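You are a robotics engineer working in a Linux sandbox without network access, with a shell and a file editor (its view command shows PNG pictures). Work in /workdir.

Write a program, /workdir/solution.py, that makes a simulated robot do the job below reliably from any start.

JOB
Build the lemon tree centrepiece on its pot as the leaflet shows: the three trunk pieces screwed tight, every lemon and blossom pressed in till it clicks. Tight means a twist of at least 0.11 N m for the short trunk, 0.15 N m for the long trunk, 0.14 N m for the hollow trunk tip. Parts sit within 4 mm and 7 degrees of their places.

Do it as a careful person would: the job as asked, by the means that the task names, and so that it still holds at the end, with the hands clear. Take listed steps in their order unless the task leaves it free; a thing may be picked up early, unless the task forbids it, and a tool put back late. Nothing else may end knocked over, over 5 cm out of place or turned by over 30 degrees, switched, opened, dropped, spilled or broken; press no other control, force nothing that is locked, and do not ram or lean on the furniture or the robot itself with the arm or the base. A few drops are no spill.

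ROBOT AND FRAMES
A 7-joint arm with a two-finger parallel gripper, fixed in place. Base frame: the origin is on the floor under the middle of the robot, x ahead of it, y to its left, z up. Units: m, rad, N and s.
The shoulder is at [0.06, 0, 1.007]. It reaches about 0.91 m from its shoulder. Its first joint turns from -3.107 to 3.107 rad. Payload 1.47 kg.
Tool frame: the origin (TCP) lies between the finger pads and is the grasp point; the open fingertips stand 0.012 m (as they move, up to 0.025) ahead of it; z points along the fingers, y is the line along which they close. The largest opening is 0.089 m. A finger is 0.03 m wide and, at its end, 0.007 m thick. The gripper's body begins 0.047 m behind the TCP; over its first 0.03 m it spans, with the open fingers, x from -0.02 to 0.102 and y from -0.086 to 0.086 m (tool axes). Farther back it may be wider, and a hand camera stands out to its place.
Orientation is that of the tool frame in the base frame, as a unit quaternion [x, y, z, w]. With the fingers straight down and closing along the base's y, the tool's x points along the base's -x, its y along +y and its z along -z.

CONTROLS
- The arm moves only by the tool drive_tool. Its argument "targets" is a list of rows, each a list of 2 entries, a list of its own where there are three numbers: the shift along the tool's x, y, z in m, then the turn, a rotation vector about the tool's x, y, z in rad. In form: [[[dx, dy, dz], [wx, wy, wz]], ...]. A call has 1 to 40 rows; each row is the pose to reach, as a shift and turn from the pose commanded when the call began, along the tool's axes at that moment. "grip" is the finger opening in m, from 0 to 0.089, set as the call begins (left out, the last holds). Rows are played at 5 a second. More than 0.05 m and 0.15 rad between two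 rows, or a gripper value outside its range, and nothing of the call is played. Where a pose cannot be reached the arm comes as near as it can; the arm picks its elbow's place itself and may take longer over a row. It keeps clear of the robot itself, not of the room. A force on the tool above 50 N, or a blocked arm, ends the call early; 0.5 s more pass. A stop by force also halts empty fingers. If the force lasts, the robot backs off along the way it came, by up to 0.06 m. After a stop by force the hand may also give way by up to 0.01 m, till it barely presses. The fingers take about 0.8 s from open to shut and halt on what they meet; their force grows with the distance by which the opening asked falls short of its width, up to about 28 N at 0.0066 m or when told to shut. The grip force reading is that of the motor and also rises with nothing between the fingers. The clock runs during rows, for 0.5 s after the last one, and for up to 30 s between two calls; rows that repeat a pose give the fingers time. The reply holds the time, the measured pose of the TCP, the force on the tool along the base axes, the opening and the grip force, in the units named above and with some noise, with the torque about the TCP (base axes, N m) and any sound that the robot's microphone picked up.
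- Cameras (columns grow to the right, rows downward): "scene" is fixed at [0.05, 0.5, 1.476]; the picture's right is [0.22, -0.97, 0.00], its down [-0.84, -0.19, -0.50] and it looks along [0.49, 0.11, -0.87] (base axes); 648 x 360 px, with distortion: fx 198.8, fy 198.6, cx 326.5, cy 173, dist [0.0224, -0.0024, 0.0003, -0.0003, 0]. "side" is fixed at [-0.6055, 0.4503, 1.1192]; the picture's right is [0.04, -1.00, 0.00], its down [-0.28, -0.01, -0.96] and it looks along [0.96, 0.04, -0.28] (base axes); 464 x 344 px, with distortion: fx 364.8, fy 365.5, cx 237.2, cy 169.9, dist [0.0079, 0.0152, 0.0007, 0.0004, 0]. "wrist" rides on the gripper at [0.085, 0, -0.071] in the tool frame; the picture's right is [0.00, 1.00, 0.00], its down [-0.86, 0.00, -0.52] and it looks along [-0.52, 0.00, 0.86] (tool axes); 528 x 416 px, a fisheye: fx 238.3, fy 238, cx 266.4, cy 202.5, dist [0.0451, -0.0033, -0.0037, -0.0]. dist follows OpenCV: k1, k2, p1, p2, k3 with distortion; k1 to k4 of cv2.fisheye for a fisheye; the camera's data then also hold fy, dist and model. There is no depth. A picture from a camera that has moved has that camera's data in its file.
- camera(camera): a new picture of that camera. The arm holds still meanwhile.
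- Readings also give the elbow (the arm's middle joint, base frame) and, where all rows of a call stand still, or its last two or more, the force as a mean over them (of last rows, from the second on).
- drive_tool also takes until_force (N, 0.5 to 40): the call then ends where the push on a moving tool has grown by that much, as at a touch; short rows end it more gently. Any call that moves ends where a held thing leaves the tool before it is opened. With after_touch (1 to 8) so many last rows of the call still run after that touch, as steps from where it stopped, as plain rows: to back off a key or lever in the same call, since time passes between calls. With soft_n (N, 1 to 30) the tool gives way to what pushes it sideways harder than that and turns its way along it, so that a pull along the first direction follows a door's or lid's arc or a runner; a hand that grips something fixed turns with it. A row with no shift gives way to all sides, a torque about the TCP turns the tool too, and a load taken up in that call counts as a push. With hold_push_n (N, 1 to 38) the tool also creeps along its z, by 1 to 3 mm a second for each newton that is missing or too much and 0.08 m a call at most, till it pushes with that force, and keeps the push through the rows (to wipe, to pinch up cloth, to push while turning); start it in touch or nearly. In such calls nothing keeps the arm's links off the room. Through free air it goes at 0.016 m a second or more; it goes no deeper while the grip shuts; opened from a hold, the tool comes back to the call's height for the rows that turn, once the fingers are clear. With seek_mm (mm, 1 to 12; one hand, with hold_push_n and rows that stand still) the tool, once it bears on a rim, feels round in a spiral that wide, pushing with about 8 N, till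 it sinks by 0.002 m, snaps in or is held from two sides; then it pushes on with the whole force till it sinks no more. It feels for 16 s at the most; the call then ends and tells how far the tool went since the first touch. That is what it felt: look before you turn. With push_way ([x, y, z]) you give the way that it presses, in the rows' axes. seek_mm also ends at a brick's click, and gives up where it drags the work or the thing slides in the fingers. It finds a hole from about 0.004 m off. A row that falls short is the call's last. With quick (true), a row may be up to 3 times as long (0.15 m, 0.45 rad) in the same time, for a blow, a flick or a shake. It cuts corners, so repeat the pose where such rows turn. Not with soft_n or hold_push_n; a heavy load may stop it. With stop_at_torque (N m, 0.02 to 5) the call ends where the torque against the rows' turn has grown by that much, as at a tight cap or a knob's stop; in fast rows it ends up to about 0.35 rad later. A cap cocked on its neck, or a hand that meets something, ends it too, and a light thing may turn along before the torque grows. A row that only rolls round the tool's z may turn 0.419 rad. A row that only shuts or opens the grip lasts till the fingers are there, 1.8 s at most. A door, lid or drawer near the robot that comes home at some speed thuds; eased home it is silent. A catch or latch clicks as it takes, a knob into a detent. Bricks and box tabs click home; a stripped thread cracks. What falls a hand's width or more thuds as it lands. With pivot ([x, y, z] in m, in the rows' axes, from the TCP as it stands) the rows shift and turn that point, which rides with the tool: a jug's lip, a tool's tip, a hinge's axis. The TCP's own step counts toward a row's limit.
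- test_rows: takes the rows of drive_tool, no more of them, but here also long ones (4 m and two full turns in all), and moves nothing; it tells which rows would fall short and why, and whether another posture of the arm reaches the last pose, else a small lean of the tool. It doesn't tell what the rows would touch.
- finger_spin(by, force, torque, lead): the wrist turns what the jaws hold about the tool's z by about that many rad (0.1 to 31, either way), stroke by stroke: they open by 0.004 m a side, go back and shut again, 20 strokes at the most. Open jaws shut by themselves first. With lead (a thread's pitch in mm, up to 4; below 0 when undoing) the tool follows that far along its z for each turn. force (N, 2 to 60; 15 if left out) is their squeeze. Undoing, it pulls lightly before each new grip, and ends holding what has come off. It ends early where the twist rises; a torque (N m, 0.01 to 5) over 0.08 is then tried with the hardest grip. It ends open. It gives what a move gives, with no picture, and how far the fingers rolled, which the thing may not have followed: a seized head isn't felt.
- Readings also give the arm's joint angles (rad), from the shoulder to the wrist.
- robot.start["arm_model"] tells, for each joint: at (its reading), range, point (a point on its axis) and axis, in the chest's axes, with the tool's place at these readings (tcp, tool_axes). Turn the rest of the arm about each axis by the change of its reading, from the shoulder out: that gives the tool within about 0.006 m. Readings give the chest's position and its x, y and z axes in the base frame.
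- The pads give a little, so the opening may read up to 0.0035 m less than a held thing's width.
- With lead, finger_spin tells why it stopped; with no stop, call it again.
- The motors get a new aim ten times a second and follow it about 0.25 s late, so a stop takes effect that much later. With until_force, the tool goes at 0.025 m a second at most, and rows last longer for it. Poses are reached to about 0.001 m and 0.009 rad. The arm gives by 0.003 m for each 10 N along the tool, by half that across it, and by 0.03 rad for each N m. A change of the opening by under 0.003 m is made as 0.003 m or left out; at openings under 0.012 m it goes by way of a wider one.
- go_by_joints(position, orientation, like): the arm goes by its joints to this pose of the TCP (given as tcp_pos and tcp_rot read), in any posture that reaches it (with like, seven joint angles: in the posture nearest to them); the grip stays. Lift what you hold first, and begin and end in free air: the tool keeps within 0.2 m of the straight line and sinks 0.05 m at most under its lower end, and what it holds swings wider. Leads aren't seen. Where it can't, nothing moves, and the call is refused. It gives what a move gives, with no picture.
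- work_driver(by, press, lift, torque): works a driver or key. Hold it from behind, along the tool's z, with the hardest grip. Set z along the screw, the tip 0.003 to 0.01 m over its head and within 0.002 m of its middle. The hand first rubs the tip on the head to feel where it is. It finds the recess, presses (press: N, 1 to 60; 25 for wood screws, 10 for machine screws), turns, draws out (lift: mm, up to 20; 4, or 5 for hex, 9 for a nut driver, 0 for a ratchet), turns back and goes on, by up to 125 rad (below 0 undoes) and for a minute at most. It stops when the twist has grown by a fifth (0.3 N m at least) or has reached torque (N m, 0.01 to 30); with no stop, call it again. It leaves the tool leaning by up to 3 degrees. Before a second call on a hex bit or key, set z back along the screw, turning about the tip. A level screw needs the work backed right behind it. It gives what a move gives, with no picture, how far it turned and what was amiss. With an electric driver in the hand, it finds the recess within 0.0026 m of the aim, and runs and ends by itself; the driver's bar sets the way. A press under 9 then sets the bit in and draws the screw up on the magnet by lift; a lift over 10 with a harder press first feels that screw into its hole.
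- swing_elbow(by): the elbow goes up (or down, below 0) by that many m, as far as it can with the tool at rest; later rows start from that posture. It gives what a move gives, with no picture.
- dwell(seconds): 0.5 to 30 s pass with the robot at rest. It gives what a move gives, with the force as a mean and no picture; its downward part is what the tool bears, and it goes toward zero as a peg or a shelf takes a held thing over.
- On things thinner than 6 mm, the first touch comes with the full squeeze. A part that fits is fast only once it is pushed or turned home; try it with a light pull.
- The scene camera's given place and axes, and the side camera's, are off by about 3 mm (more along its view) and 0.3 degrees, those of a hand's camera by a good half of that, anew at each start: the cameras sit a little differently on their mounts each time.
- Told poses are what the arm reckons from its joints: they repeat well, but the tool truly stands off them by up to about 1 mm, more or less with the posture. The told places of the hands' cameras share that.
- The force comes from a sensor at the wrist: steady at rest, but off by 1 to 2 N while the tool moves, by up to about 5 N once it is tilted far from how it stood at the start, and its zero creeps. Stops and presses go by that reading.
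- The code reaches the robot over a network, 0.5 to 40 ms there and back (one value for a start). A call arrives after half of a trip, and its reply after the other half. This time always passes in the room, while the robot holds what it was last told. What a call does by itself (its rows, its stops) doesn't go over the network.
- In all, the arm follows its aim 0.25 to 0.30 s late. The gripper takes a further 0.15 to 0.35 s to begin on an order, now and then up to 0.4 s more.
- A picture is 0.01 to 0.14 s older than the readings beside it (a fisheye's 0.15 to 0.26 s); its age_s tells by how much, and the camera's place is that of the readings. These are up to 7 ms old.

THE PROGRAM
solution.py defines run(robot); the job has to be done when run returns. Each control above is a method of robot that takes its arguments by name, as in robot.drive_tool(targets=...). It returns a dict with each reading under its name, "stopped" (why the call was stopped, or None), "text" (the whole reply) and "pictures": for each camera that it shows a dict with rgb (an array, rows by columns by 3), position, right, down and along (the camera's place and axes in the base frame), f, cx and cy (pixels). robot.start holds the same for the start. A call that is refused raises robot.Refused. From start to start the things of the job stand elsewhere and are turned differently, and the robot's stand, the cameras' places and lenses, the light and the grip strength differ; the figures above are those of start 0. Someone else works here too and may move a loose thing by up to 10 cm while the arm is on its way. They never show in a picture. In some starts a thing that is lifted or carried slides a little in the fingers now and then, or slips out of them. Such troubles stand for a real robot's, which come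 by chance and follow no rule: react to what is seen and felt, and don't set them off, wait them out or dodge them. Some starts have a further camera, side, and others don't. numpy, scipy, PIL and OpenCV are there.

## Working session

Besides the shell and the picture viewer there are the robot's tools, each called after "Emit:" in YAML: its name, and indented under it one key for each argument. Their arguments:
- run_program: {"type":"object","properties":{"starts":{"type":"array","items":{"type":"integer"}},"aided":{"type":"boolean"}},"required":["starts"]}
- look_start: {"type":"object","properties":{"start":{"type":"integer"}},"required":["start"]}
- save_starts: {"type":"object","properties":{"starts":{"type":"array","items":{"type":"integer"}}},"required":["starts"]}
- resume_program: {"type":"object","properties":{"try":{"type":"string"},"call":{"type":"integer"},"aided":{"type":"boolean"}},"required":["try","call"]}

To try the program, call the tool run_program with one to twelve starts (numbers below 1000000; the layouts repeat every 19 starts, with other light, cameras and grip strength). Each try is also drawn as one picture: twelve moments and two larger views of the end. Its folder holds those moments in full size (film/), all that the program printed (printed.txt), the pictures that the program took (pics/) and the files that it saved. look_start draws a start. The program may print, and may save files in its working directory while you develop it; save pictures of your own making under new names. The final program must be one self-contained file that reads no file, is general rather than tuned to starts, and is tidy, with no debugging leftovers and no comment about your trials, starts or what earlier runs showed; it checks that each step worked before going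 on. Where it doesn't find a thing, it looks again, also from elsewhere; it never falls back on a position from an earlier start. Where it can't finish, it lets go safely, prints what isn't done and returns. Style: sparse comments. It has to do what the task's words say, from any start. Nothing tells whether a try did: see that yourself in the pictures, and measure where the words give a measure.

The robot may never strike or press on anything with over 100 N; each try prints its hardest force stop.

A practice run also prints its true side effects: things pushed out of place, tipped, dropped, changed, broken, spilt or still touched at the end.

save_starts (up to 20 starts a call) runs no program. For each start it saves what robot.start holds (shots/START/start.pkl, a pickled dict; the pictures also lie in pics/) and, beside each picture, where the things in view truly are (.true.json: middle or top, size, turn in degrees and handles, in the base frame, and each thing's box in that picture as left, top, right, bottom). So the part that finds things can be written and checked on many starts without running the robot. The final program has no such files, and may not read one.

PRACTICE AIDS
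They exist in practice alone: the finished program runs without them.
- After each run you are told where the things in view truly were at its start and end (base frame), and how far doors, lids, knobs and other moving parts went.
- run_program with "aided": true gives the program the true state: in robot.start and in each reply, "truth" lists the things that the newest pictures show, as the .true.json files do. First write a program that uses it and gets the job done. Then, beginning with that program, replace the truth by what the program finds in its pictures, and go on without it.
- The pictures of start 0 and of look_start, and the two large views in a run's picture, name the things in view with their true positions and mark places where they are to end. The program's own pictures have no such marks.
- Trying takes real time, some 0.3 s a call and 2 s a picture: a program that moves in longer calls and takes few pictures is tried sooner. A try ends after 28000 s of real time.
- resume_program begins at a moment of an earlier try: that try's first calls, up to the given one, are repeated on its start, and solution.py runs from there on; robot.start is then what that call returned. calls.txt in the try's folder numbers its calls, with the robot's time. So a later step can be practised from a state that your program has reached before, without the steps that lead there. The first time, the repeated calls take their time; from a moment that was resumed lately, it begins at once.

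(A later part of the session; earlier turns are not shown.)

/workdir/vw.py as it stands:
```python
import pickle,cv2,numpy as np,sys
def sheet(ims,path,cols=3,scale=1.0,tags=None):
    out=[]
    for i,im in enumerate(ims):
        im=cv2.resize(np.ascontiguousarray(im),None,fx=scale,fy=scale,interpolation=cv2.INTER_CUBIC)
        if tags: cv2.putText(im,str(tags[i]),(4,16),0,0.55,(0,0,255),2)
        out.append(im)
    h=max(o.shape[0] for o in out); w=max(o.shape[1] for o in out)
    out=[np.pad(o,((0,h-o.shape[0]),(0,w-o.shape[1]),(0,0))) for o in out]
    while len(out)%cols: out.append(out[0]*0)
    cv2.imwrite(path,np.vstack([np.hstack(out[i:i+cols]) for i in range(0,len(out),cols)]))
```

View /workdir/v/a.png

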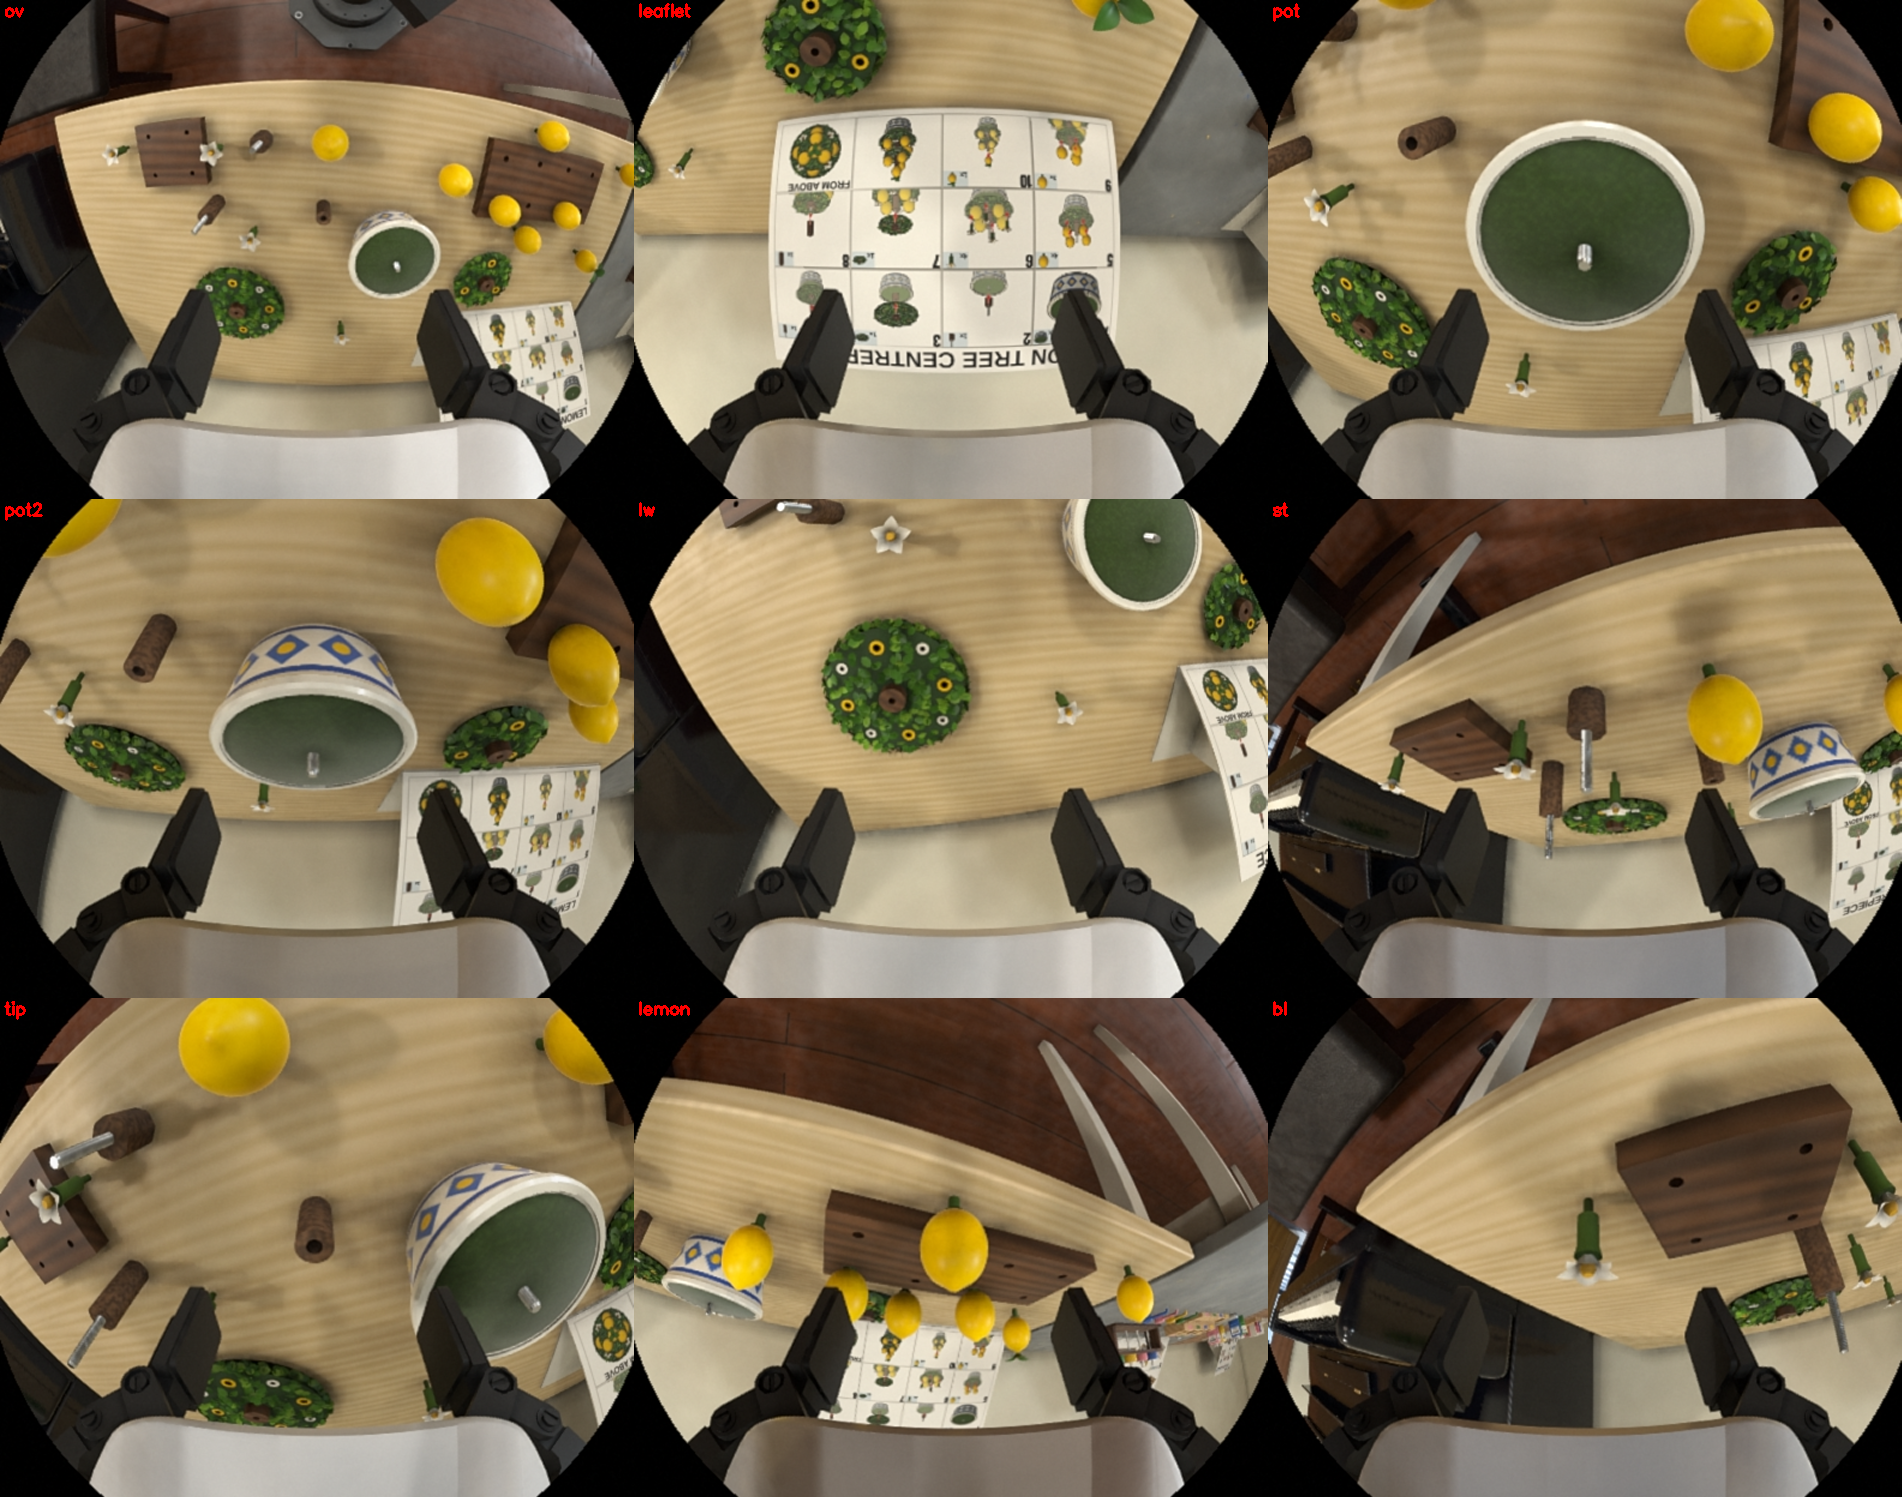

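```bash
cd /workdir; cat > kin.py <<'E'
import numpy as np, pickle
from scipy.spatial.transform import Rotation as Rot
d=pickle.load(open('shots/0/start.pkl','rb')); M=d['arm_model']
def fk(q,full=False):
    R=np.eye(3); t=np.zeros(3); pts=[];ax=[]
    for i in range(7):
        a=np.array(M['axis'][i]); p=np.array(M['point'][i])
        pts.append(R@p+t); ax.append(R@a)
        Ri=Rot.from_rotvec(a/np.linalg.norm(a)*(q[i]-M['at'][i])).as_matrix()
        t=R@(p-Ri@p)+t; R=R@Ri
    out=R@M['tcp']+t+[0,0,1.007], R@np.array(M['tool_axes']).T
    return (out,pts,ax) if full else out
if __name__=='__main__':
    np.set_printoptions(precision=4,suppress=True)
    o,p,a=fk(np.zeros(7),True); print(o); print(np.array(p)); print(np.array(a))
    print(fk([0.874, 0.429, 0.009, 1.738, -0.012, 0.974, -3.049]))
E
python3 kin.py
```

```text
(array([-0.0409,  0.    ,  1.8893]), array([[-1.    ,  0.0002, -0.0002],
       [-0.0002, -1.    ,  0.0001],
       [-0.0002,  0.0001,  1.    ]]))
[[ 0.06    0.      0.    ]
 [ 0.06    0.      0.    ]
 [ 0.06    0.      0.293 ]
 [ 0.1125 -0.      0.293 ]
 [ 0.035   0.0001  0.6355]
 [ 0.035   0.0001  0.6355]
 [-0.0409  0.      0.7325]]
[[ 0.      0.      1.    ]
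 [-0.0001  1.      0.    ]
 [-0.     -0.      1.    ]
 [-0.0001  1.     -0.    ]
 [-0.0001  0.      1.    ]
 [-0.0001  0.9999 -0.    ]
 [-0.0002  0.0001  1.    ]]
(array([0.425 , 0.4414, 0.8767]), array([[-0.6993, -0.7148,  0.0052],
       [-0.7149,  0.6993, -0.0032],
       [-0.0013, -0.006 , -1.    ]]))
```

```bash
cd /workdir; cat > xlib.py <<'E'
import numpy as np, pickle, time, cv2
from scipy.spatial.transform import Rotation as Rot
np.set_printoptions(precision=4,suppress=True,linewidth=200)
SH=np.array([0.06,0,1.007])
AX=np.array([[0,0,1],[0,1,0],[0,0,1],[0,1,0],[0,0,1],[0,1,0],[0,0,1.]])
PT=np.array([[.06,0,0],[.06,0,0],[.06,0,.293],[.1125,0,.293],[.035,0,.6355],[.035,0,.6355],[-.041,0,.7325]])+[0,0,1.007]
def rv(v): return cv2.Rodrigues(np.asarray(v,float))[0]
def vr(R): return Rot.from_matrix(R).as_rotvec()
def fk(q):
    R=np.eye(3);t=np.zeros(3);P=[];A=[]
    for a,p,x in zip(AX,PT,q):
        P.append(R@p+t);A.append(R@a);Ri=rv(a*x);t=R@(p-Ri@p)+t;R=R@Ri
    return R@[-.041,0,1.8895]+t,R@np.diag([-1,-1,1.]),np.array(P),np.array(A)
def wrap(a): return (a+np.pi)%(2*np.pi)-np.pi
def heading(p): return np.arctan2(p[1],p[0]-.06)
def ori(yaw,tilt=0.): return rv([0,0,yaw])@np.diag([1,-1,-1.])@rv([0,tilt,0])
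def ik(p,R):
    h=heading(p); q=np.array([h,.4,0,1.6,0,1.14,wrap(h-np.arctan2(-R[0,1],R[1,1])+np.pi)*0+wrap(h-np.arctan2(R[0,1],-R[1,1]))])
    for _ in range(60):
        p1,R1,P,A=fk(q); e=np.r_[p-p1,vr(R@R1.T)*.3]
        if np.linalg.norm(e)<1e-5: q[6]=wrap(q[6]); return q
        J=np.vstack([np.cross(A,p1-P).T,A.T*.3]); J[:,2]=0
        dq=J.T@np.linalg.solve(J@J.T+1e-5*np.eye(6),e); q=q+dq*min(1,.4/np.abs(dq).max()); q[3]=max(q[3],.45)
    return None
class Arm:
    def __init__(s,robot):
        s.robot=robot; s.r=robot.start; s.log=[]; s.cmd=s.pose()
    def pose(s): return np.array(s.r['tcp_pos']),Rot.from_quat(s.r['tcp_rot']).as_matrix()
    def show(s,tag):
        r=s.r; extra=[l for l in r['text'].split('\n') if l.split(':')[0] not in ('time_s','tcp_pos','tcp_rot','force','ft_torque','width','grasp_force','joint angles','elbow','chest position','chest axes',"joints allow a turn about the tool's z of")]
        print(tag,'t',r['time_s'],r['tcp_pos'],'F',r['force'],'T',r['ft_torque'],'w',r['width'],r['grasp_force'],r['stopped'] or '',extra or '')
    def jump(s,p,R):
        q=ik(np.array(p),R)
        if q is None: print('no ik',p); return False
        try: s.r=s.robot.go_by_joints(position=[float(x) for x in p],orientation=Rot.from_matrix(R).as_quat().tolist(),like=q.tolist())
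        except s.robot.Refused as e: print('refused',e,q); return False
        s.cmd=(np.array(p),R); s.err('jump',p,R); return True
    def err(s,tag,p,R):
        p1,R1=s.pose(); s.show('%s e %s %s q %s'%(tag,np.round((p1-p)*1000,1),np.round(vr(R1@R.T)*1000),s.r['joint angles'][2::2]))
    def move(s,p,R=None,step=.045,hold=0,**k):
        p0,R0=s.cmd; p=np.array(p,float); R=R0 if R is None else R
        d=R0.T@(p-p0); w=vr(R0.T@R)
        n=int(max(1,np.ceil(np.linalg.norm(d)/step),np.ceil(np.linalg.norm(w)/.14)))
        rows=[[(d*(i+1)/n).tolist(),(w*(i+1)/n).tolist()] for i in range(n)]; rows+=rows[-1:]*hold
        s.r=s.robot.drive_tool(targets=rows,**k); s.cmd=(p,R)
        if s.r['stopped'] or 'hold_push_n' in k: s.cmd=s.pose()
        s.err('move',p,R); return s.r
    def grip(s,w):
        s.r=s.robot.drive_tool(targets=[[[0,0,0],[0,0,0]]],grip=w); s.show('grip %.3f'%w)
    def call(s,name,**k):
        s.r=getattr(s.robot,name)(**k); s.show(name)
        if name!='dwell': s.cmd=s.pose()
        return s.r
    def shot(s,tag,cam='wrist'):
        r=s.robot.camera(camera=cam); s.log.append((tag,r['pictures'][cam],s.r['tcp_pos'],s.r['tcp_rot'],s.r['width'],r.get('truth'))); return r
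    def view(s,pt,yaw,tilt,dist):
        R=ori(yaw,tilt); c=np.array(pt)-R@[-.516,0,.857]*dist
        return c-R@[.085,0,-.071],R
    def save(s): pickle.dump(s.log,open('log.pkl','wb'))
E
cat > x1.py <<'E'
def run(robot):
    a=Arm(robot)
    def look(pt,rel,tilt,dist,tag):
        p,R=a.view(pt,heading(pt)+rel,tilt,dist)
        p0,R0=a.cmd
        if p0[2]<0.93: a.move([p0[0],p0[1],0.93])
        if not a.jump([p[0],p[1],max(p[2],0.93)],R): return
        a.move(p,R,hold=2); a.shot(tag)
    try:
        for rel in (0,1.5,2.9,-1.5,-2.9):
            look([0.425,0.445,0.82],rel,0,0.14,'pot')
        for rel in (1.5,2.9,-1.5):
            look([0.425,0.445,0.82],rel,-0.5,0.2,'pot')
        for rel,t,d in ((1.5,0,.17),(2.9,0,.17),(-1.5,0,.17),(2.9,-.4,.19),(2.9,0,.24),(-1.0,0,.17)):
            look([0.334,0.649,0.76],rel,t,d,'sw')
        for rel,t,d in ((2.9,-.3,.2),(-2.9,-.5,.2),(0,.5,.17),(0,.5,.25),(2.3,-.3,.2)):
            look([0.725,0.355,0.76],rel,t,d,'lw')
        for rel,t,d in ((2.9,-.6,.17),(1.5,-.3,.17),(-1.5,-.3,.17)):
            look([0.61,0.018,0.765],rel,t,d,'bl')
        for rel,t,d in ((2.9,-.6,.22),(1.5,-.3,.22)):
            look([0.449,0.184,0.78],rel,t,d,'st')
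        for rel,t,d in ((2.9,-.6,.2),(1.5,-.4,.2)):
            look([0.105,0.457,0.78],rel,t,d,'lemon')
        for rel,t,d in ((2.9,-.5,.25),(1.5,-.3,.22)):
            look([0.11,0.74,0.79],rel,t,d,'top')
        a.shot('side','side')
        look([0.44,0.79,0.80],2.9,-0.45,0.2,'leaflet')
    finally: a.save()
E
cat xlib.py x1.py > solution.py
```

```text
(no output)
```

Emit:
run_program:
  starts: [0]

```text
start 0: the program ran to its end; ended at 137 s after 97 calls; force stops 0; side effects: none; picture: runs/003_start0/film.png
truly, at the start (base frame, m): large leaf wreath middle [0.725, 0.355, 0.755], turned -44.0 degrees; small leaf wreath middle [0.334, 0.649, 0.755], turned -46.0 degrees; short trunk middle [0.449, 0.184, 0.779], turned -113.0 degrees; long trunk middle [0.576, 0.196, 0.793], turned -13.0 degrees; hollow trunk tip middle [0.461, 0.321, 0.763], turned -104.0 degrees; lemon pick middle [-0.058, 0.662, 0.777], turned 11.0 degrees; lemon pick middle [0.283, 0.406, 0.777], turned 11.0 degrees; lemon pick middle [0.38, 0.249, 0.777], turned -167.0 degrees; lemon pick middle [0.105, 0.457, 0.777], turned -120.0 degrees; lemon pick middle [0.138, 0.607, 0.783], turned -45.0 degrees; lemon pick middle [0.227, 0.596, 0.777], turned 83.0 degrees; lemon pick middle [0.243, 0.503, 0.783], turned -45.0 degrees; blossom pick middle [0.567, 0.27, 0.765], turned -9.0 degrees; blossom pick middle [0.61, 0.018, 0.765], turned -128.0 degrees; blossom pick middle [0.613, 0.53, 0.765], turned -9.0 degrees; blossom pick middle [0.5, 0.144, 0.765], turned -17.0 degrees
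truly, at the end (base frame, m): large leaf wreath middle [0.725, 0.355, 0.755], turned -44.0 degrees; small leaf wreath middle [0.334, 0.649, 0.755], turned -46.0 degrees; short trunk middle [0.449, 0.184, 0.779], turned -113.0 degrees; long trunk middle [0.576, 0.196, 0.793], turned -13.0 degrees; hollow trunk tip middle [0.461, 0.321, 0.763], turned -104.0 degrees; lemon pick middle [-0.058, 0.662, 0.777], turned 11.0 degrees; lemon pick middle [0.283, 0.406, 0.777], turned 11.0 degrees; lemon pick middle [0.38, 0.249, 0.777], turned -167.0 degrees; lemon pick middle [0.105, 0.457, 0.777], turned -120.0 degrees; lemon pick middle [0.138, 0.607, 0.783], turned -45.0 degrees; lemon pick middle [0.227, 0.596, 0.777], turned 83.0 degrees; lemon pick middle [0.243, 0.503, 0.783], turned -45.0 degrees; blossom pick middle [0.567, 0.27, 0.765], turned -9.0 degrees; blossom pick middle [0.61, 0.018, 0.765], turned -128.0 degrees; blossom pick middle [0.613, 0.53, 0.765], turned -9.0 degrees; blossom pick middle [0.5, 0.144, 0.765], turned -17.0 degrees
[-0.2, -1.0, 0.8] T [0.1, 0.04, 0.05] w 0.0888 0.1  
move e [0.2 0.2 0.1] [-0. -4. -1.] q [0.347, -0.827, -2.065] t 116.9 [0.3611, 0.1663, 0.861] F [-0.5, -1.1, 0.9] T [0.11, 0.02, 0.05] w 0.0888 0.0  ['mean force: [-0.26, -0.75, 0.61]']
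move e [-0.4  0.3  0. ] [ 1.  2. -1.] q [-0.047, -0.593, -2.32] t 117.9 [0.3605, 0.1664, 0.93] F [0.0, -1.0, 0.6] T [0.12, 0.04, 0.05] w 0.0888 0.1  
jump e [-0.1  0.7 -0.3] [-3. -2.  3.] q [0.056, -0.318, -1.066] t 120.1 [0.4264, 0.2425, 0.9297] F [0.1, -0.6, 0.1] T [0.07, 0.02, -0.01] w 0.0888 0.1  
move e [ 0.6 -0.1 -0.4] [-2.  0.  5.] q [0.054, -0.347, -1.025] t 121.5 [0.4271, 0.2417, 0.8835] F [0.0, -0.3, 0.1] T [0.03, 0.0, -0.01] w 0.0888 0.1  ['mean force: [0.25, -0.17, -0.06]']
move e [-0.3  0.   0.3] [-2. -3.  5.] q [0.063, -0.318, -1.068] t 122.5 [0.4262, 0.2418, 0.9303] F [0.0, -0.5, 0.1] T [0.06, 0.01, -0.01] w 0.0888 0.0  
jump e [-0.6  0.3  0.3] [-4.  0.  0.] q [-0.005, -0.616, -2.316] t 124.7 [0.0805, 0.3897, 0.9303] F [0.4, -0.9, 0.6] T [0.07, 0.06, 0.05] w 0.0888 0.0  
move e [-0.1  0.   0.1] [-5.  2.  1.] q [0.81, -1.189, -1.735] t 126.4 [0.081, 0.3894, 0.8527] F [0.1, -0.9, 0.8] T [0.06, 0.02, 0.04] w 0.0888 0.0  ['mean force: [0.15, -0.69, 0.45]']
move e [0.2 0.2 0.3] [-1.  2.  1.] q [-0.047, -0.665, -2.279] t 127.8 [0.0813, 0.3896, 0.9303] F [0.2, -0.7, 0.5] T [0.06, 0.02, 0.03] w 0.0888 0.0  
jump e [-0.3  0.  -0.1] [-0.  0. -1.] q [0.099, -0.417, -1.012] t 130.0 [0.0496, 0.4664, 0.9299] F [0.1, -0.8, 0.6] T [0.12, 0.06, 0.02] w 0.0888 0.0  
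move e [ 0.1 -0.1 -0.4] [-1.  0.  1.] q [0.105, -0.468, -0.937] t 131.3 [0.05, 0.4663, 0.865] F [-0.1, -1.0, 0.6] T [0.14, 0.02, 0.04] w 0.0888 0.1  ['mean force: [-0.18, -0.61, 0.26]']
move e [-0.3 -0.8 -0.1] [1. 2. 2.] q [0.129, -0.421, -1.011] t 132.4 [0.0496, 0.4656, 0.9299] F [-0.2, -1.1, 0.5] T [0.14, 0.01, 0.04] w 0.0888 0.1  
jump e [ 0.6  0.3 -0.1] [-0. -3. -2.] q [0.056, -0.38, -2.538] t 134.8 [0.078, 0.6381, 0.9299] F [0.2, -0.9, 0.5] T [0.07, 0.03, 0.04] w 0.0888 0.1  
move e [-0.1 -0.4 -0.2] [-0. -3. -2.] q [0.037, -0.436, -2.48] t 136.0 [0.0773, 0.6374, 0.8944] F [0.2, -0.7, 0.6] T [0.07, 0.03, 0.04] w 0.0888 0.0  ['mean force: [0.17, -0.48, 0.41]']
move e [-0.1 -0.2  0.1] [ 0. -3. -1.] q [0.079, -0.393, -2.529] t 136.9 [0.0773, 0.6376, 0.9301] F [-0.1, -0.5, 0.8] T [0.04, 0.0, 0.0] w 0.0888 0.0  
no ik [np.float64(0.04860984186394875), np.float64(0.7485423883896275), 0.93]
no ik [np.float64(0.4017734143973671), np.float64(0.7436775127756284), 0.93]
```

```bash
cd /workdir; grep -E "no ik|refused" runs/003_start0/printed.txt | cut -c1-200; grep -E "^(jump|move)" runs/003_start0/printed.txt | sed -n 1,24p | cut -c1-110;  python3 -c "
from vw import *
L=pickle.load(open('runs/003_start0/log.pkl','rb'))
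print([(i,l[0]) for i,l in enumerate(L)])
S=[l for l in L if l[0]!='side']
sheet([l[1]['rgb'][93:313,156:376,::-1][::-1,::-1] for l in S],'v/a.png',6,1.5,['%d %s'%(i,l[0]) for i,l in enumerate(S)])
"
```

```text
no ik [np.float64(0.33157528267154657), np.float64(0.6502325363593411), 0.93]
no ik [np.float64(0.3365743875025103), np.float64(0.6481219743813994), 0.93]
no ik [np.float64(0.3366801854848574), np.float64(0.64946368714319), 0.93]
no ik [np.float64(0.04860984186394875), np.float64(0.7485423883896275), 0.93]
no ik [np.float64(0.4017734143973671), np.float64(0.7436775127756284), 0.93]
jump e [ 0.2 -0.1 -0.5] [-4. -2.  5.] q [-0.024, 0.007, -0.009] t 3.8 [0.4171, 0.435, 0.9295] F [0.3, 0.0, -0.
move e [-0.1  0.2  0.1] [-3. -4.  5.] q [-0.017, 0.003, -0.005] t 5.2 [0.4168, 0.4353, 0.8691] F [0.0, -0.3, 0
move e [-0.4  0.1 -0.4] [-3. -4.  5.] q [-0.01, 0.0, -0.003] t 6.2 [0.4165, 0.4352, 0.9296] F [0.0, 0.1, 0.1] 
jump e [ 0.3 -0.   0.1] [ 2. -1.  4.] q [0.045, -0.019, -1.513] t 8.7 [0.4346, 0.4362, 0.9301] F [0.1, 0.0, 0.
move e [ 0.2 -0.3 -0.2] [0. 0. 2.] q [0.052, -0.028, -1.506] t 10.1 [0.4345, 0.4359, 0.8688] F [0.3, -0.1, 0.2
move e [-0.5 -0.6 -0.2] [0. 0. 2.] q [0.065, -0.026, -1.506] t 11.1 [0.4338, 0.4356, 0.9298] F [0.0, -0.2, -0.
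jump e [ 0.1 -0.   0.2] [1. 3. 1.] q [0.07, -0.03, -2.887] t 13.4 [0.4353, 0.4526, 0.9302] F [0.1, -0.1, 0.0] 
move e [ 0.1 -0.  -0.2] [1. 3. 1.] q [0.08, -0.044, -2.878] t 14.8 [0.4353, 0.4526, 0.8688] F [0.0, -0.1, 0.2]
move e [-0.5 -0.5 -0.2] [1. 3. 1.] q [0.054, -0.023, -2.89] t 15.8 [0.4347, 0.4521, 0.9298] F [0.1, 0.0, -0.3]
jump e [-0.3  0.  -0.3] [-2.  1.  0.] q [-0.021, 0.009, 1.517] t 21.5 [0.4143, 0.4524, 0.9297] F [0.3, 0.2, 0.
move e [ 0.   0.1 -0.1] [-2.  1.  2.] q [-0.017, 0.009, 1.515] t 22.9 [0.4146, 0.4525, 0.8689] F [0.0, -0.2, 0
move e [-0.4  0.6  0. ] [0. 0. 2.] q [-0.014, 0.005, 1.517] t 24.1 [0.4142, 0.453, 0.93] F [0.1, -0.2, 0.1] T 
jump e [ 0.4 -0.5 -0.5] [ 0.  0. -4.] q [-0.012, 0.005, 2.906] t 26.4 [0.4309, 0.456, 0.9295] F [-0.1, -0.3, 0
move e [ 0.  -0.5  0.2] [-1. -3. -1.] q [-0.012, 0.005, 2.902] t 27.8 [0.4305, 0.456, 0.8692] F [-0.1, -0.1, 0
move e [0.2 0.1 0.6] [-1. -3. -1.] q [-0.016, 0.005, 2.902] t 29.0 [0.4307, 0.4566, 0.9306] F [0.0, -0.2, 0.2]
jump e [0.1 0.3 0.3] [ 1. -5.  2.] q [0.049, -0.503, -1.049] t 34.2 [0.3785, 0.4894, 0.9303] F [-0.4, -0.4, 0.
move e [0.2 0.1 0. ] [ 1.  3. -2.] q [0.051, -0.508, -1.023] t 35.3 [0.3786, 0.4892, 0.8994] F [-0.3, -0.5, 0.
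move e [-0.   0.4  0.2] [2. 2. 1.] q [0.056, -0.501, -1.051] t 36.3 [0.3784, 0.4895, 0.9302] F [-0.1, -0.6, 0.
jump e [-0.1 -0.3  0.1] [-2. -3.  2.] q [0.023, -0.415, -2.505] t 38.7 [0.3736, 0.4063, 0.9301] F [-0.2, -0.6,
move e [-0.3 -0.  -0.2] [-2. -3.  2.] q [0.023, -0.525, -2.403] t 39.9 [0.3734, 0.4066, 0.8992] F [-0.3, -0.6,
move e [-0.6 -0.1  0.2] [-2. -3.  2.] q [0.035, -0.414, -2.505] t 40.7 [0.3731, 0.4065, 0.9302] F [-0.4, -0.8,
jump e [-0.  -0.4 -0.1] [-1. -1. -2.] q [0.003, 0.475, 1.068] t 45.5 [0.4773, 0.4076, 0.9299] F [0.6, 0.3, 0.2
move e [-0.  -0.7  0. ] [-1. -1. -2.] q [0.007, 0.48, 1.038] t 46.7 [0.4773, 0.4073, 0.8994] F [0.5, 0.2, 0.2]
move e [-0.2 -0.8 -0.2] [-1. -1. -2.] q [0.007, 0.471, 1.07] t 47.5 [0.4771, 0.4072, 0.9298] F [0.6, 0.2, -0.1
[(0, 'pot'), (1, 'pot'), (2, 'pot'), (3, 'pot'), (4, 'pot'), (5, 'pot'), (6, 'pot'), (7, 'pot'), (8, 'sw'), (9, 'sw'), (10, 'sw'), (11, 'lw'), (12, 'lw'), (13, 'lw'), (14, 'lw'), (15, 'lw'), (16, 'bl'), (17, 'bl'), (18, 'bl'), (19, 'st'), (20, 'st'), (21, 'lemon'), (22, 'lemon'), (23, 'top'), (24, 'side')]
```

View /workdir/v/a.png

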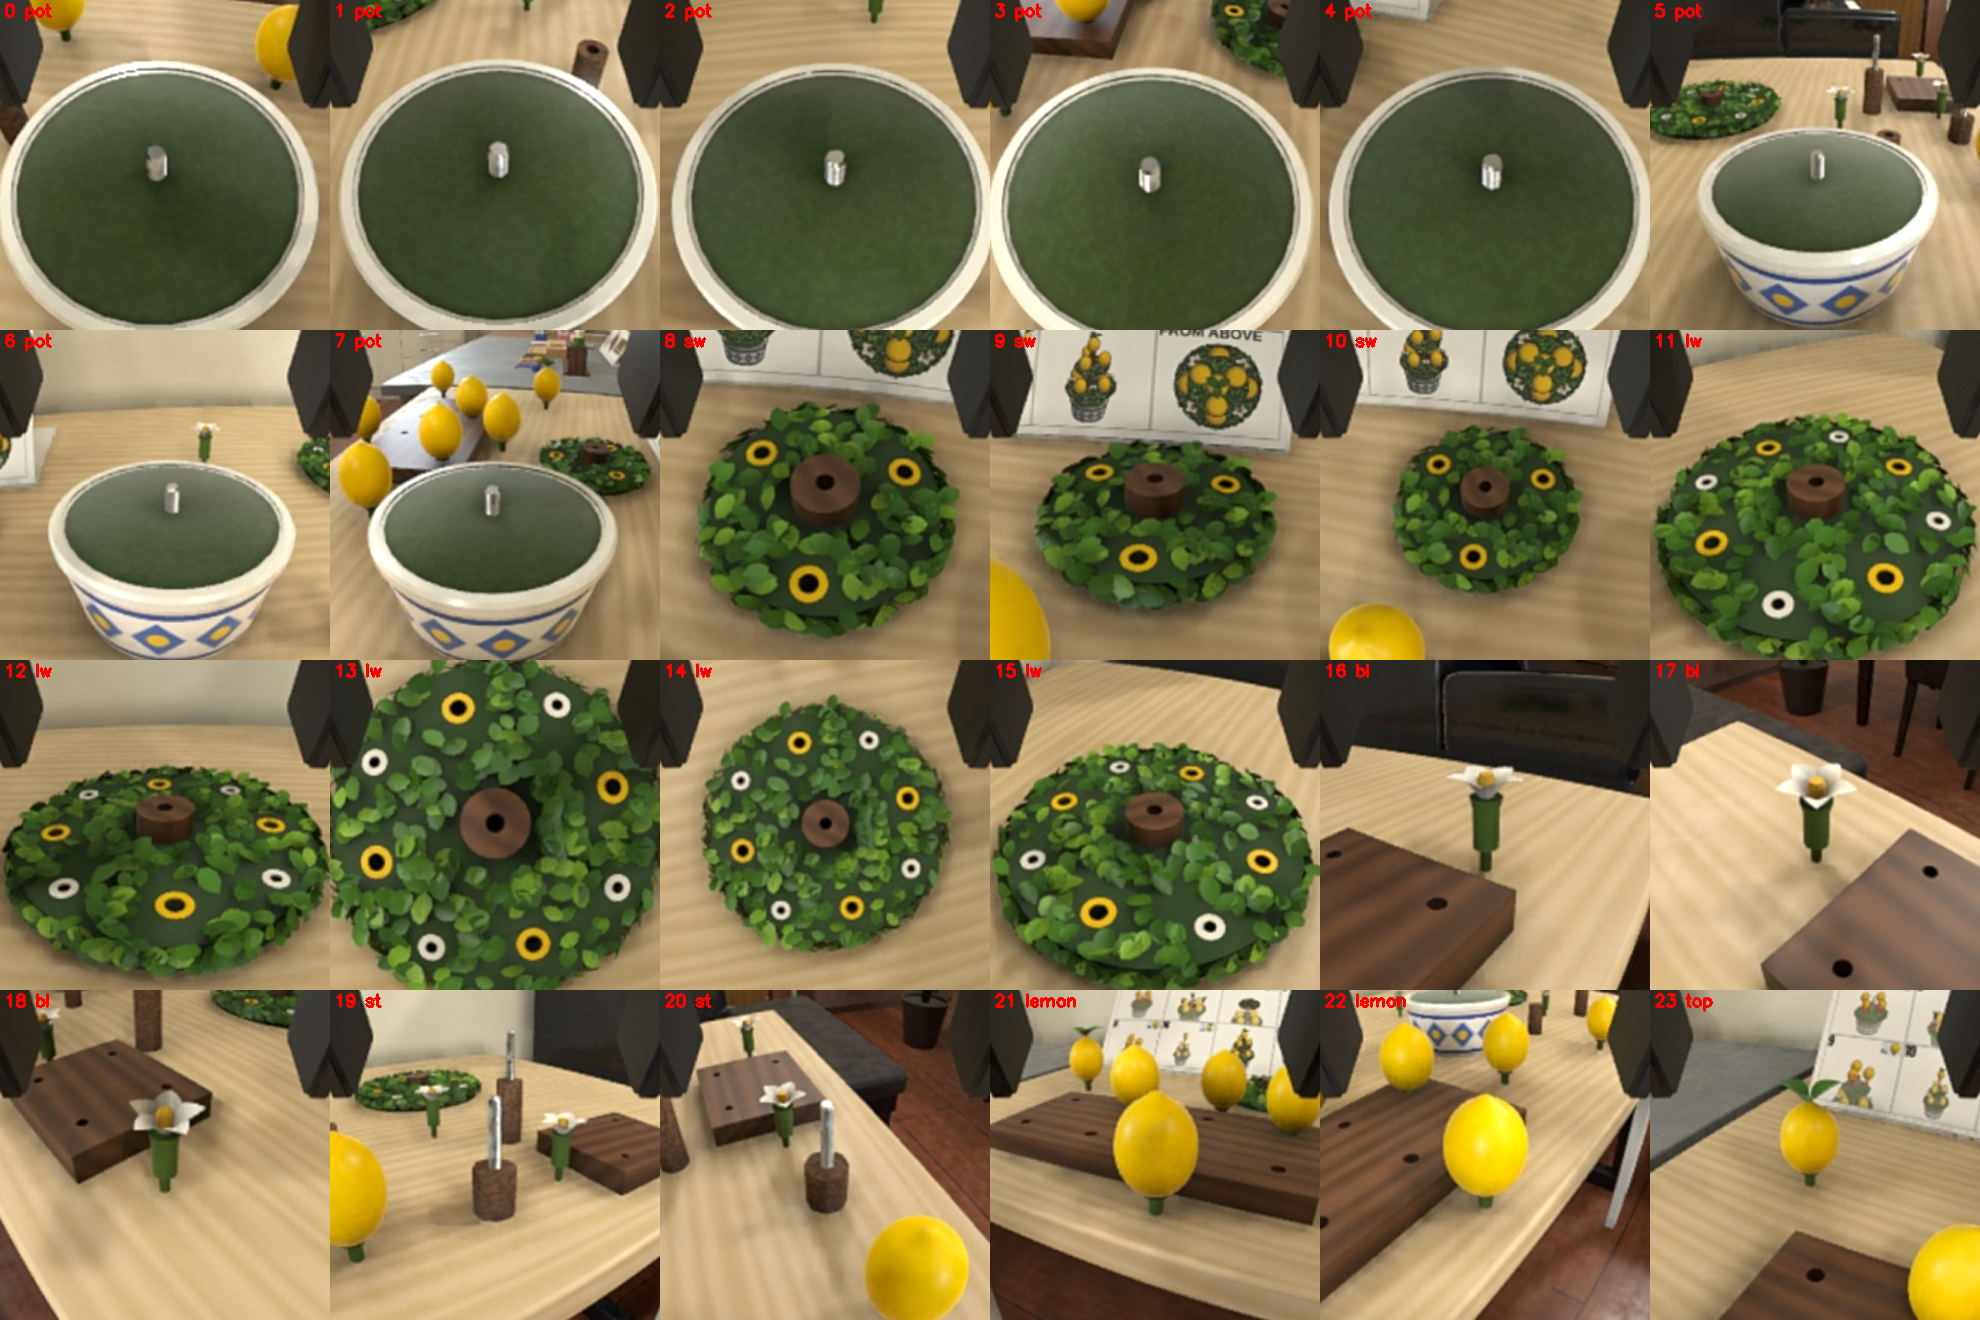

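```bash
cd /workdir; cat > cam.py <<'E'
import numpy as np, cv2, pickle
from scipy.optimize import least_squares
np.set_printoptions(precision=4,suppress=True,linewidth=200)
def rv(v): return cv2.Rodrigues(np.asarray(v,float))[0]
class Cam:
    def __init__(s,p,cal=np.zeros(6)):
        s.p=p; s.rgb=p['rgb']; s.set(cal)
    def set(s,cal):
        p=s.p; R=np.array([p['right'],p['down'],p['along']]).T; u,_,v=np.linalg.svd(R); R=u@v
        s.c=np.array(p['position'])+R@cal[:3]; s.R=R@rv(cal[3:]); return s
    def proj(s,X):
        p=s.p; x=(np.asarray(X)-s.c)@s.R; r=np.hypot(x[...,0],x[...,1])+1e-12; k=p['dist']
        if p['model']=='fisheye':
            t=np.arctan2(r,x[...,2]); t2=t*t; g=t*(1+t2*(k[0]+t2*(k[1]+t2*(k[2]+t2*k[3]))))/r
        else:
            t2=(r/x[...,2])**2; g=(1+t2*(k[0]+t2*k[1]))/x[...,2]
        return np.stack([p['cx']+p['f']*g*x[...,0],p['cy']+p['fy']*g*x[...,1]],-1)
    def ray(s,uv):
        p=s.p; uv=np.asarray(uv,float); x=(uv[...,0]-p['cx'])/p['f']; y=(uv[...,1]-p['cy'])/p['fy']; r=np.hypot(x,y)+1e-12; k=p['dist']; t=r.copy()
        for _ in range(6):
            t2=t*t; t=r/(1+t2*(k[0]+t2*(k[1]+(t2*k[2] if p['model']=='fisheye' else 0))))
        if p['model']!='fisheye': t=np.arctan(t)
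        return np.stack([np.sin(t)*x/r,np.sin(t)*y/r,np.cos(t)],-1)@s.R.T
    def hit(s,uv,z):
        d=s.ray(uv); return s.c+d*((z-s.c[2])/d[...,2])[...,None]
    def ortho(s,c,z,half,res):
        g=np.arange(-half,half+res/2,res); X=np.stack(np.broadcast_arrays(c[0]+g[None],c[1]+g[:,None],z),-1)
        uv=s.proj(X).astype(np.float32); return cv2.remap(s.rgb,uv[...,0],uv[...,1],cv2.INTER_CUBIC),g
E
cat > g1.py <<'E'
from cam import *
L=pickle.load(open('runs/003_start0/log.pkl','rb'))
obs=[]
cent={'sw':np.array([0.334,0.649]),'lw':np.array([.725,.355])}
feat={}
for tag in cent:
    P=[]
    a0=np.radians(-46 if tag=='sw' else -44)
    if tag=='lw':
        for k in range(8): a=a0+k*np.pi/4; P.append([*(cent[tag]+.063*np.array([np.cos(a),np.sin(a)])),.754])
    else:
        for k in range(3): a=a0-np.pi/2+k*2*np.pi/3; P.append([*(cent[tag]+.042*np.array([np.cos(a),np.sin(a)])),.754])
    P.append([*cent[tag],.77]); feat[tag]=np.array(P)
def ringc(c,X,hub):
    X=X.copy()
    for it in range(3):
        im,g=c.ortho(X,X[2],.012,.0003); r=im[...,0].astype(float)
        gx,gy=np.meshgrid(g,g); rr=np.hypot(gx,gy)
        if hub: w=np.clip(np.median(r[(rr>.006)&(rr<.01)])*.6-r,0,None)*(rr<.008); w=np.minimum(w,w.max()*.5)
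        else: w=np.clip((r-90)/60,0,1)*(rr<.011)
        X[0]+=(w*gx).sum()/w.sum(); X[1]+=(w*gy).sum()/w.sum()
    return c.proj(X)
for l in L:
    if l[0] in cent:
        c=Cam(l[1])
        for j,X in enumerate(feat[l[0]]):
            uv=c.proj(X)
            if uv[1]>240 and abs(uv[0]-266)>75: continue
            obs.append((c,l[0],j,ringc(c,X,j==len(feat[l[0]])-1)))
def res(x):
    F={'sw':x[6:18].reshape(-1,3),'lw':x[18:].reshape(-1,3)}
    return np.concatenate([c.set(x[:6]).proj(F[t][j])-uv for c,t,j,uv in obs]+[x[:3]/.002*.3,x[3:6]/.003*.3])
r=least_squares(res,np.r_[np.zeros(6),feat['sw'].ravel(),feat['lw'].ravel()],loss='soft_l1',f_scale=.5,x_scale=.001)
print('cal',r.x[:6]*1000,'rms',np.sqrt(np.mean(r.fun**2)),np.median(np.abs(r.fun)))
for F in (r.x[6:18].reshape(-1,3),r.x[18:].reshape(-1,3)):
    d=F-F[-1]; print(np.c_[F,np.hypot(d[:,0],d[:,1]),np.degrees(np.arctan2(d[:,1],d[:,0]))])
np.save('cal0.npy',r.x[:6])
E
python3 g1.py
```

```text
cal [-0.0996  0.2587 -1.5927  0.893   4.6698 -1.4379] rms 0.1969799889519676 0.0963732372909476
[[   0.3027    0.6194    0.7557    0.0443 -136.1641]
 [   0.3773    0.6379    0.7555    0.0444  -15.9786]
 [   0.324     0.6934    0.7555    0.0445  103.887 ]
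 [   0.3347    0.6501    0.7693    0.        0.    ]]
[[   0.7694    0.3112    0.757     0.0627  -44.3542]
 [   0.7942    0.356     0.7568    0.0696    0.7525]
 [   0.7684    0.4       0.7569    0.0628   45.7462]
 [   0.7237    0.4249    0.7568    0.0699   90.6959]
 [   0.6798    0.399     0.757     0.0627  135.4828]
 [   0.6548    0.3543    0.757     0.0697 -179.3859]
 [   0.6808    0.3102    0.7572    0.0626 -134.3162]
 [   0.7254    0.2854    0.7571    0.0696  -89.3118]
 [   0.7245    0.355     0.7707    0.        0.    ]]
```

```bash
cd /workdir; cat > g2.py <<'E'
from cam import *
from vw import sheet
L=pickle.load(open('runs/003_start0/log.pkl','rb')); cal=np.load('cal0.npy')
def elev(i,xy,z0,z1,half,res=.00016):
    c=Cam(L[i][1],cal); d=np.array(xy)-c.c[:2]; d/=np.linalg.norm(d); s=np.array([d[1],-d[0]])
    u=np.arange(-half,half,res); z=np.arange(z1,z0,-res)
    X=np.stack(np.broadcast_arrays(xy[0]+s[0]*u[None],xy[1]+s[1]*u[None],z[:,None]),-1)
    uv=c.proj(X).astype(np.float32); im=cv2.remap(c.rgb,uv[...,0],uv[...,1],cv2.INTER_CUBIC)[...,::-1].copy()
    for zz in np.arange(.74,z1,.005):
        y=int((z1-zz)/res); k=int(round((zz-.74)*1000)); cv2.line(im,(0,y),(14 if k%10 else 28,y),(0,0,255),1)
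        if k%10==0: cv2.putText(im,str(k),(30,y+4),0,.4,(0,0,255),1)
    for uu in np.arange(-.03,.031,.005):
        x=int((uu+half)/res); cv2.line(im,(x,im.shape[0]-(20 if abs(uu)<1e-4 else 10)),(x,im.shape[0]),(255,0,0),1)
    print(i,'elev angle',np.degrees(np.arctan2(c.c[2]-(z0+z1)/2,np.linalg.norm(c.c[:2]-xy))))
    return im
sheet([elev(16,[.61,.018],.73,.855,.025),elev(19,[.449,.184],.73,.855,.025),elev(19,[.576,.196],.73,.855,.025),elev(21,[.105,.457],.73,.855,.03),elev(23,[.108,.745],.73,.855,.035),elev(6,[.4245,.4445],.73,.855,.02)],'v/a.png',6)
E
python3 g2.py
```

```text
16 elev angle 15.74321309529154
19 elev angle 21.499128181133504
19 elev angle 13.565279984768454
21 elev angle 21.42855507844548
23 elev angle 29.30450149596219
6 elev angle 36.67851099095772
```

View /workdir/v/a.png

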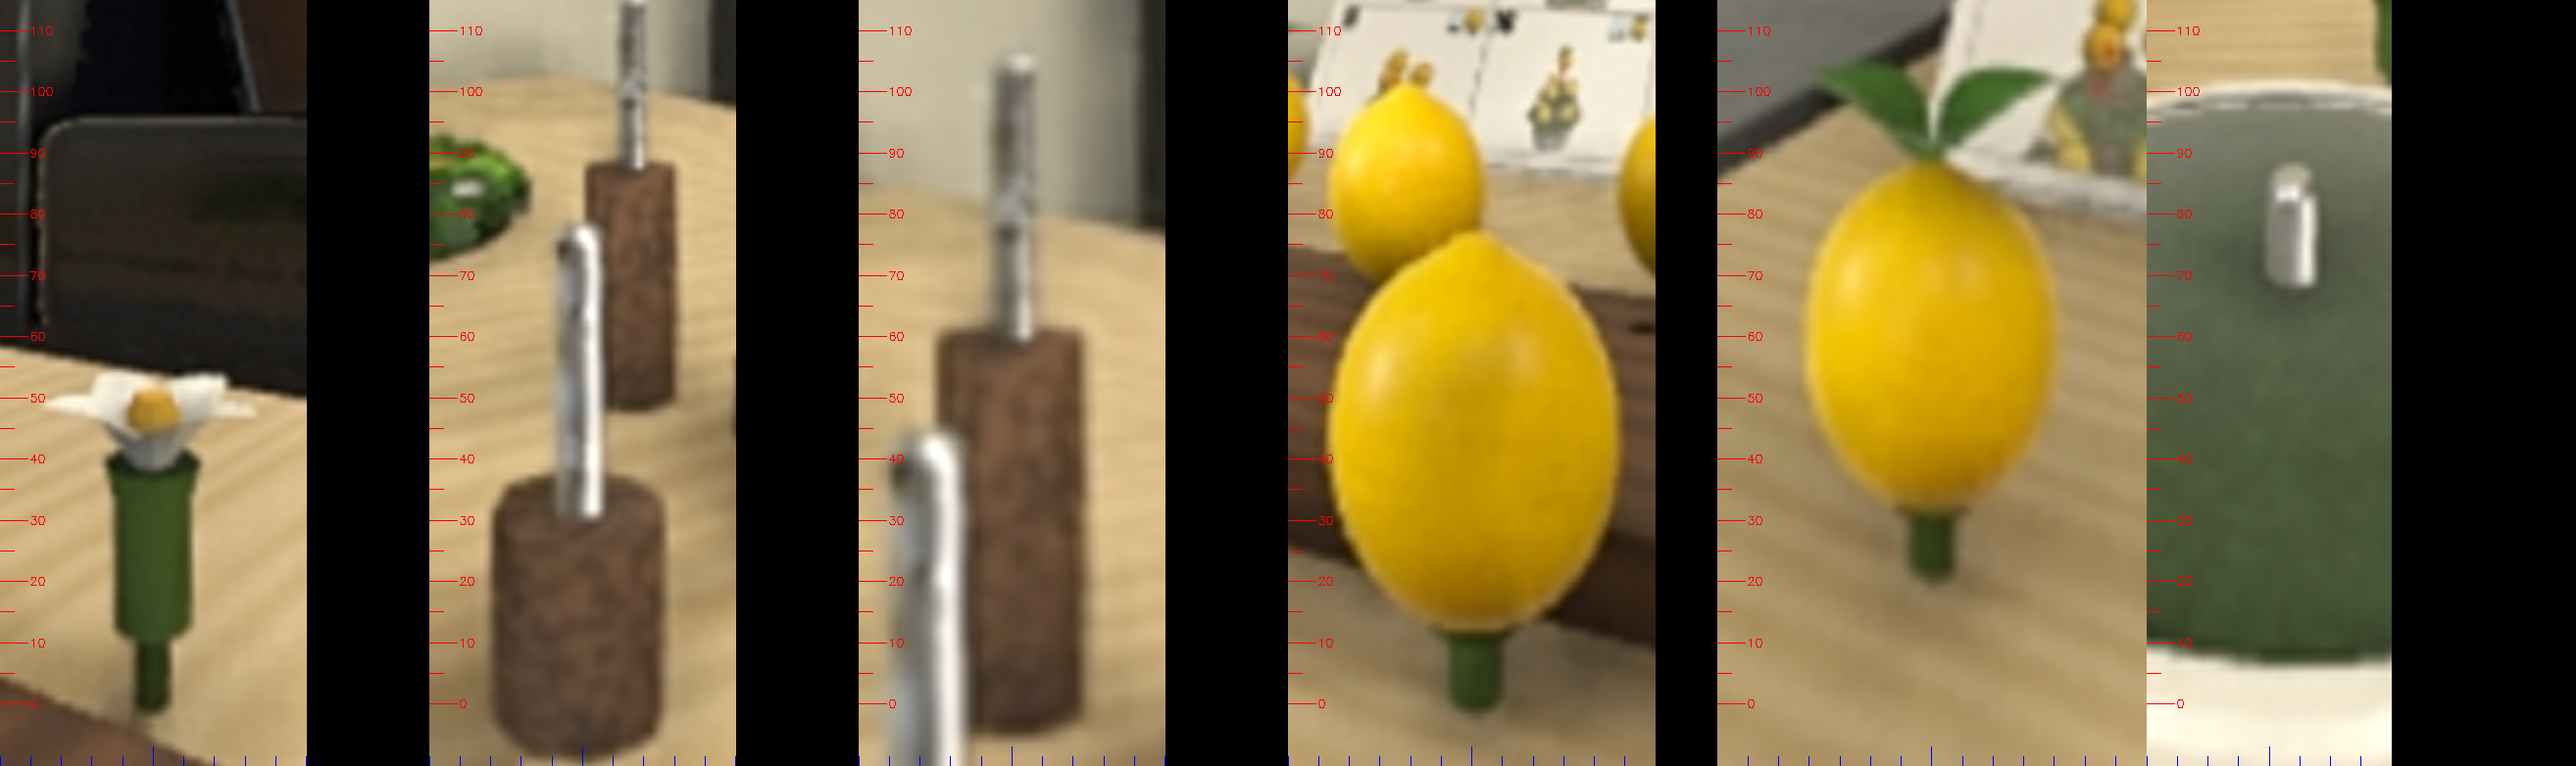

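```bash
cd /workdir; cat > g3.py <<'E'
from cam import *
from scipy.ndimage import map_coordinates
L=pickle.load(open('runs/003_start0/log.pkl','rb')); cal=np.load('cal0.npy')
def edges(img,uv,n,reach):
    t=np.arange(-reach,reach+.01,.25); P=uv[:,None]+n[:,None]*t[None,:,None]
    v=map_coordinates(img,[P[...,1],P[...,0]],order=1,mode='nearest'); g=v[:,:-4]-v[:,4:]; k=g.argmax(1)
    return uv+n*t[k+2][:,None],g.max(1)
cams=[Cam(l[1],cal) for l in L[:8]]
a=np.linspace(0,2*np.pi,90,endpoint=False); ring=np.c_[np.cos(a),np.sin(a),0*a]
for name,x,sg in (('soil',np.array([.4245,.4445,.81,.058]),-1),('rim',np.array([.4245,.4445,.81,.067]),1)):
  for reach in (5,3,2):
    O=[]
    for c in cams[:5]:
        uv=c.proj(x[:3]+ring*x[3]); t=np.roll(uv,-1,0)-np.roll(uv,1,0); n=np.c_[t[:,1],-t[:,0]]; n/=np.linalg.norm(n,axis=1)[:,None]
        n*=np.sign(((uv-uv.mean(0))*n).sum(1))[:,None]
        e,g=edges(sg*c.rgb[...,2].astype(float),uv,n,reach); O.append((c,e,n,g>15))
    r=least_squares(lambda x:np.concatenate([((c.proj(x[:3]+ring*x[3])-e)*n).sum(1)[ok] for c,e,n,ok in O]),x,loss='cauchy',f_scale=.5,x_scale=.001); x=r.x
  print(name,x,np.median(np.abs(r.fun)))
# lemon profile
def sil(c,P,prof):
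    z,r=prof; dr=np.gradient(r,z); v=c.c-P; h=np.hypot(v[0],v[1]); u=np.array([v[0],v[1],0])/h; s=np.array([-u[1],u[0],0])
    co=(r+dr*(v[2]-z))/h; ok=np.abs(co)<1; co=np.clip(co,-1,1); si=np.sqrt(1-co**2)
    X=[];N=[]
    for sg in (1,-1):
        e=co[:,None]*u+sg*si[:,None]*s; X.append(P+e*r[:,None]+np.c_[0*z,0*z,z]); N.append(e-np.c_[0*z,0*z,dr])
    return np.vstack(X),np.vstack(N),np.r_[ok,ok]
def prof(x):
    t=np.linspace(-1.35,1.35,60); return x[0]+x[2]*np.sin(t),x[1]*np.cos(t)**x[3]
x=np.array([.105,.457,.042,.0235,.030,1.0])
for reach in (5,3,2):
    O=[]
    for c in [Cam(L[i][1],cal) for i in (21,22)]:
        X,N,ok=sil(c,np.r_[x[:2],.74],prof(x[2:])); uv=c.proj(X); n=c.proj(X+N*1e-4)-uv; n/=np.linalg.norm(n,axis=1)[:,None]
        f=c.rgb.astype(float); e,g=edges(f[...,1]-f[...,2],uv,n,reach); O.append((c,e,n,ok&(g>10)))
    r=least_squares(lambda x:np.concatenate([((c.proj(sil(c,np.r_[x[:2],.74],prof(x[2:]))[0])-e)*n).sum(1)[ok] for c,e,n,ok in O]),x,loss='cauchy',f_scale=.5,x_scale=.001); x=r.x
print('lemon',x,np.median(np.abs(r.fun)),np.abs(r.fun).max())
E
python3 g3.py
```

```text
soil [0.4269 0.4419 0.8085 0.0616] 0.2504755493277426
rim [0.4269 0.4419 0.8087 0.0706] 0.2458539032488045
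lemon [0.1055 0.4573 0.0447 0.0233 0.0287 0.9373] 0.23599200060543077 1.4459013125310554
```

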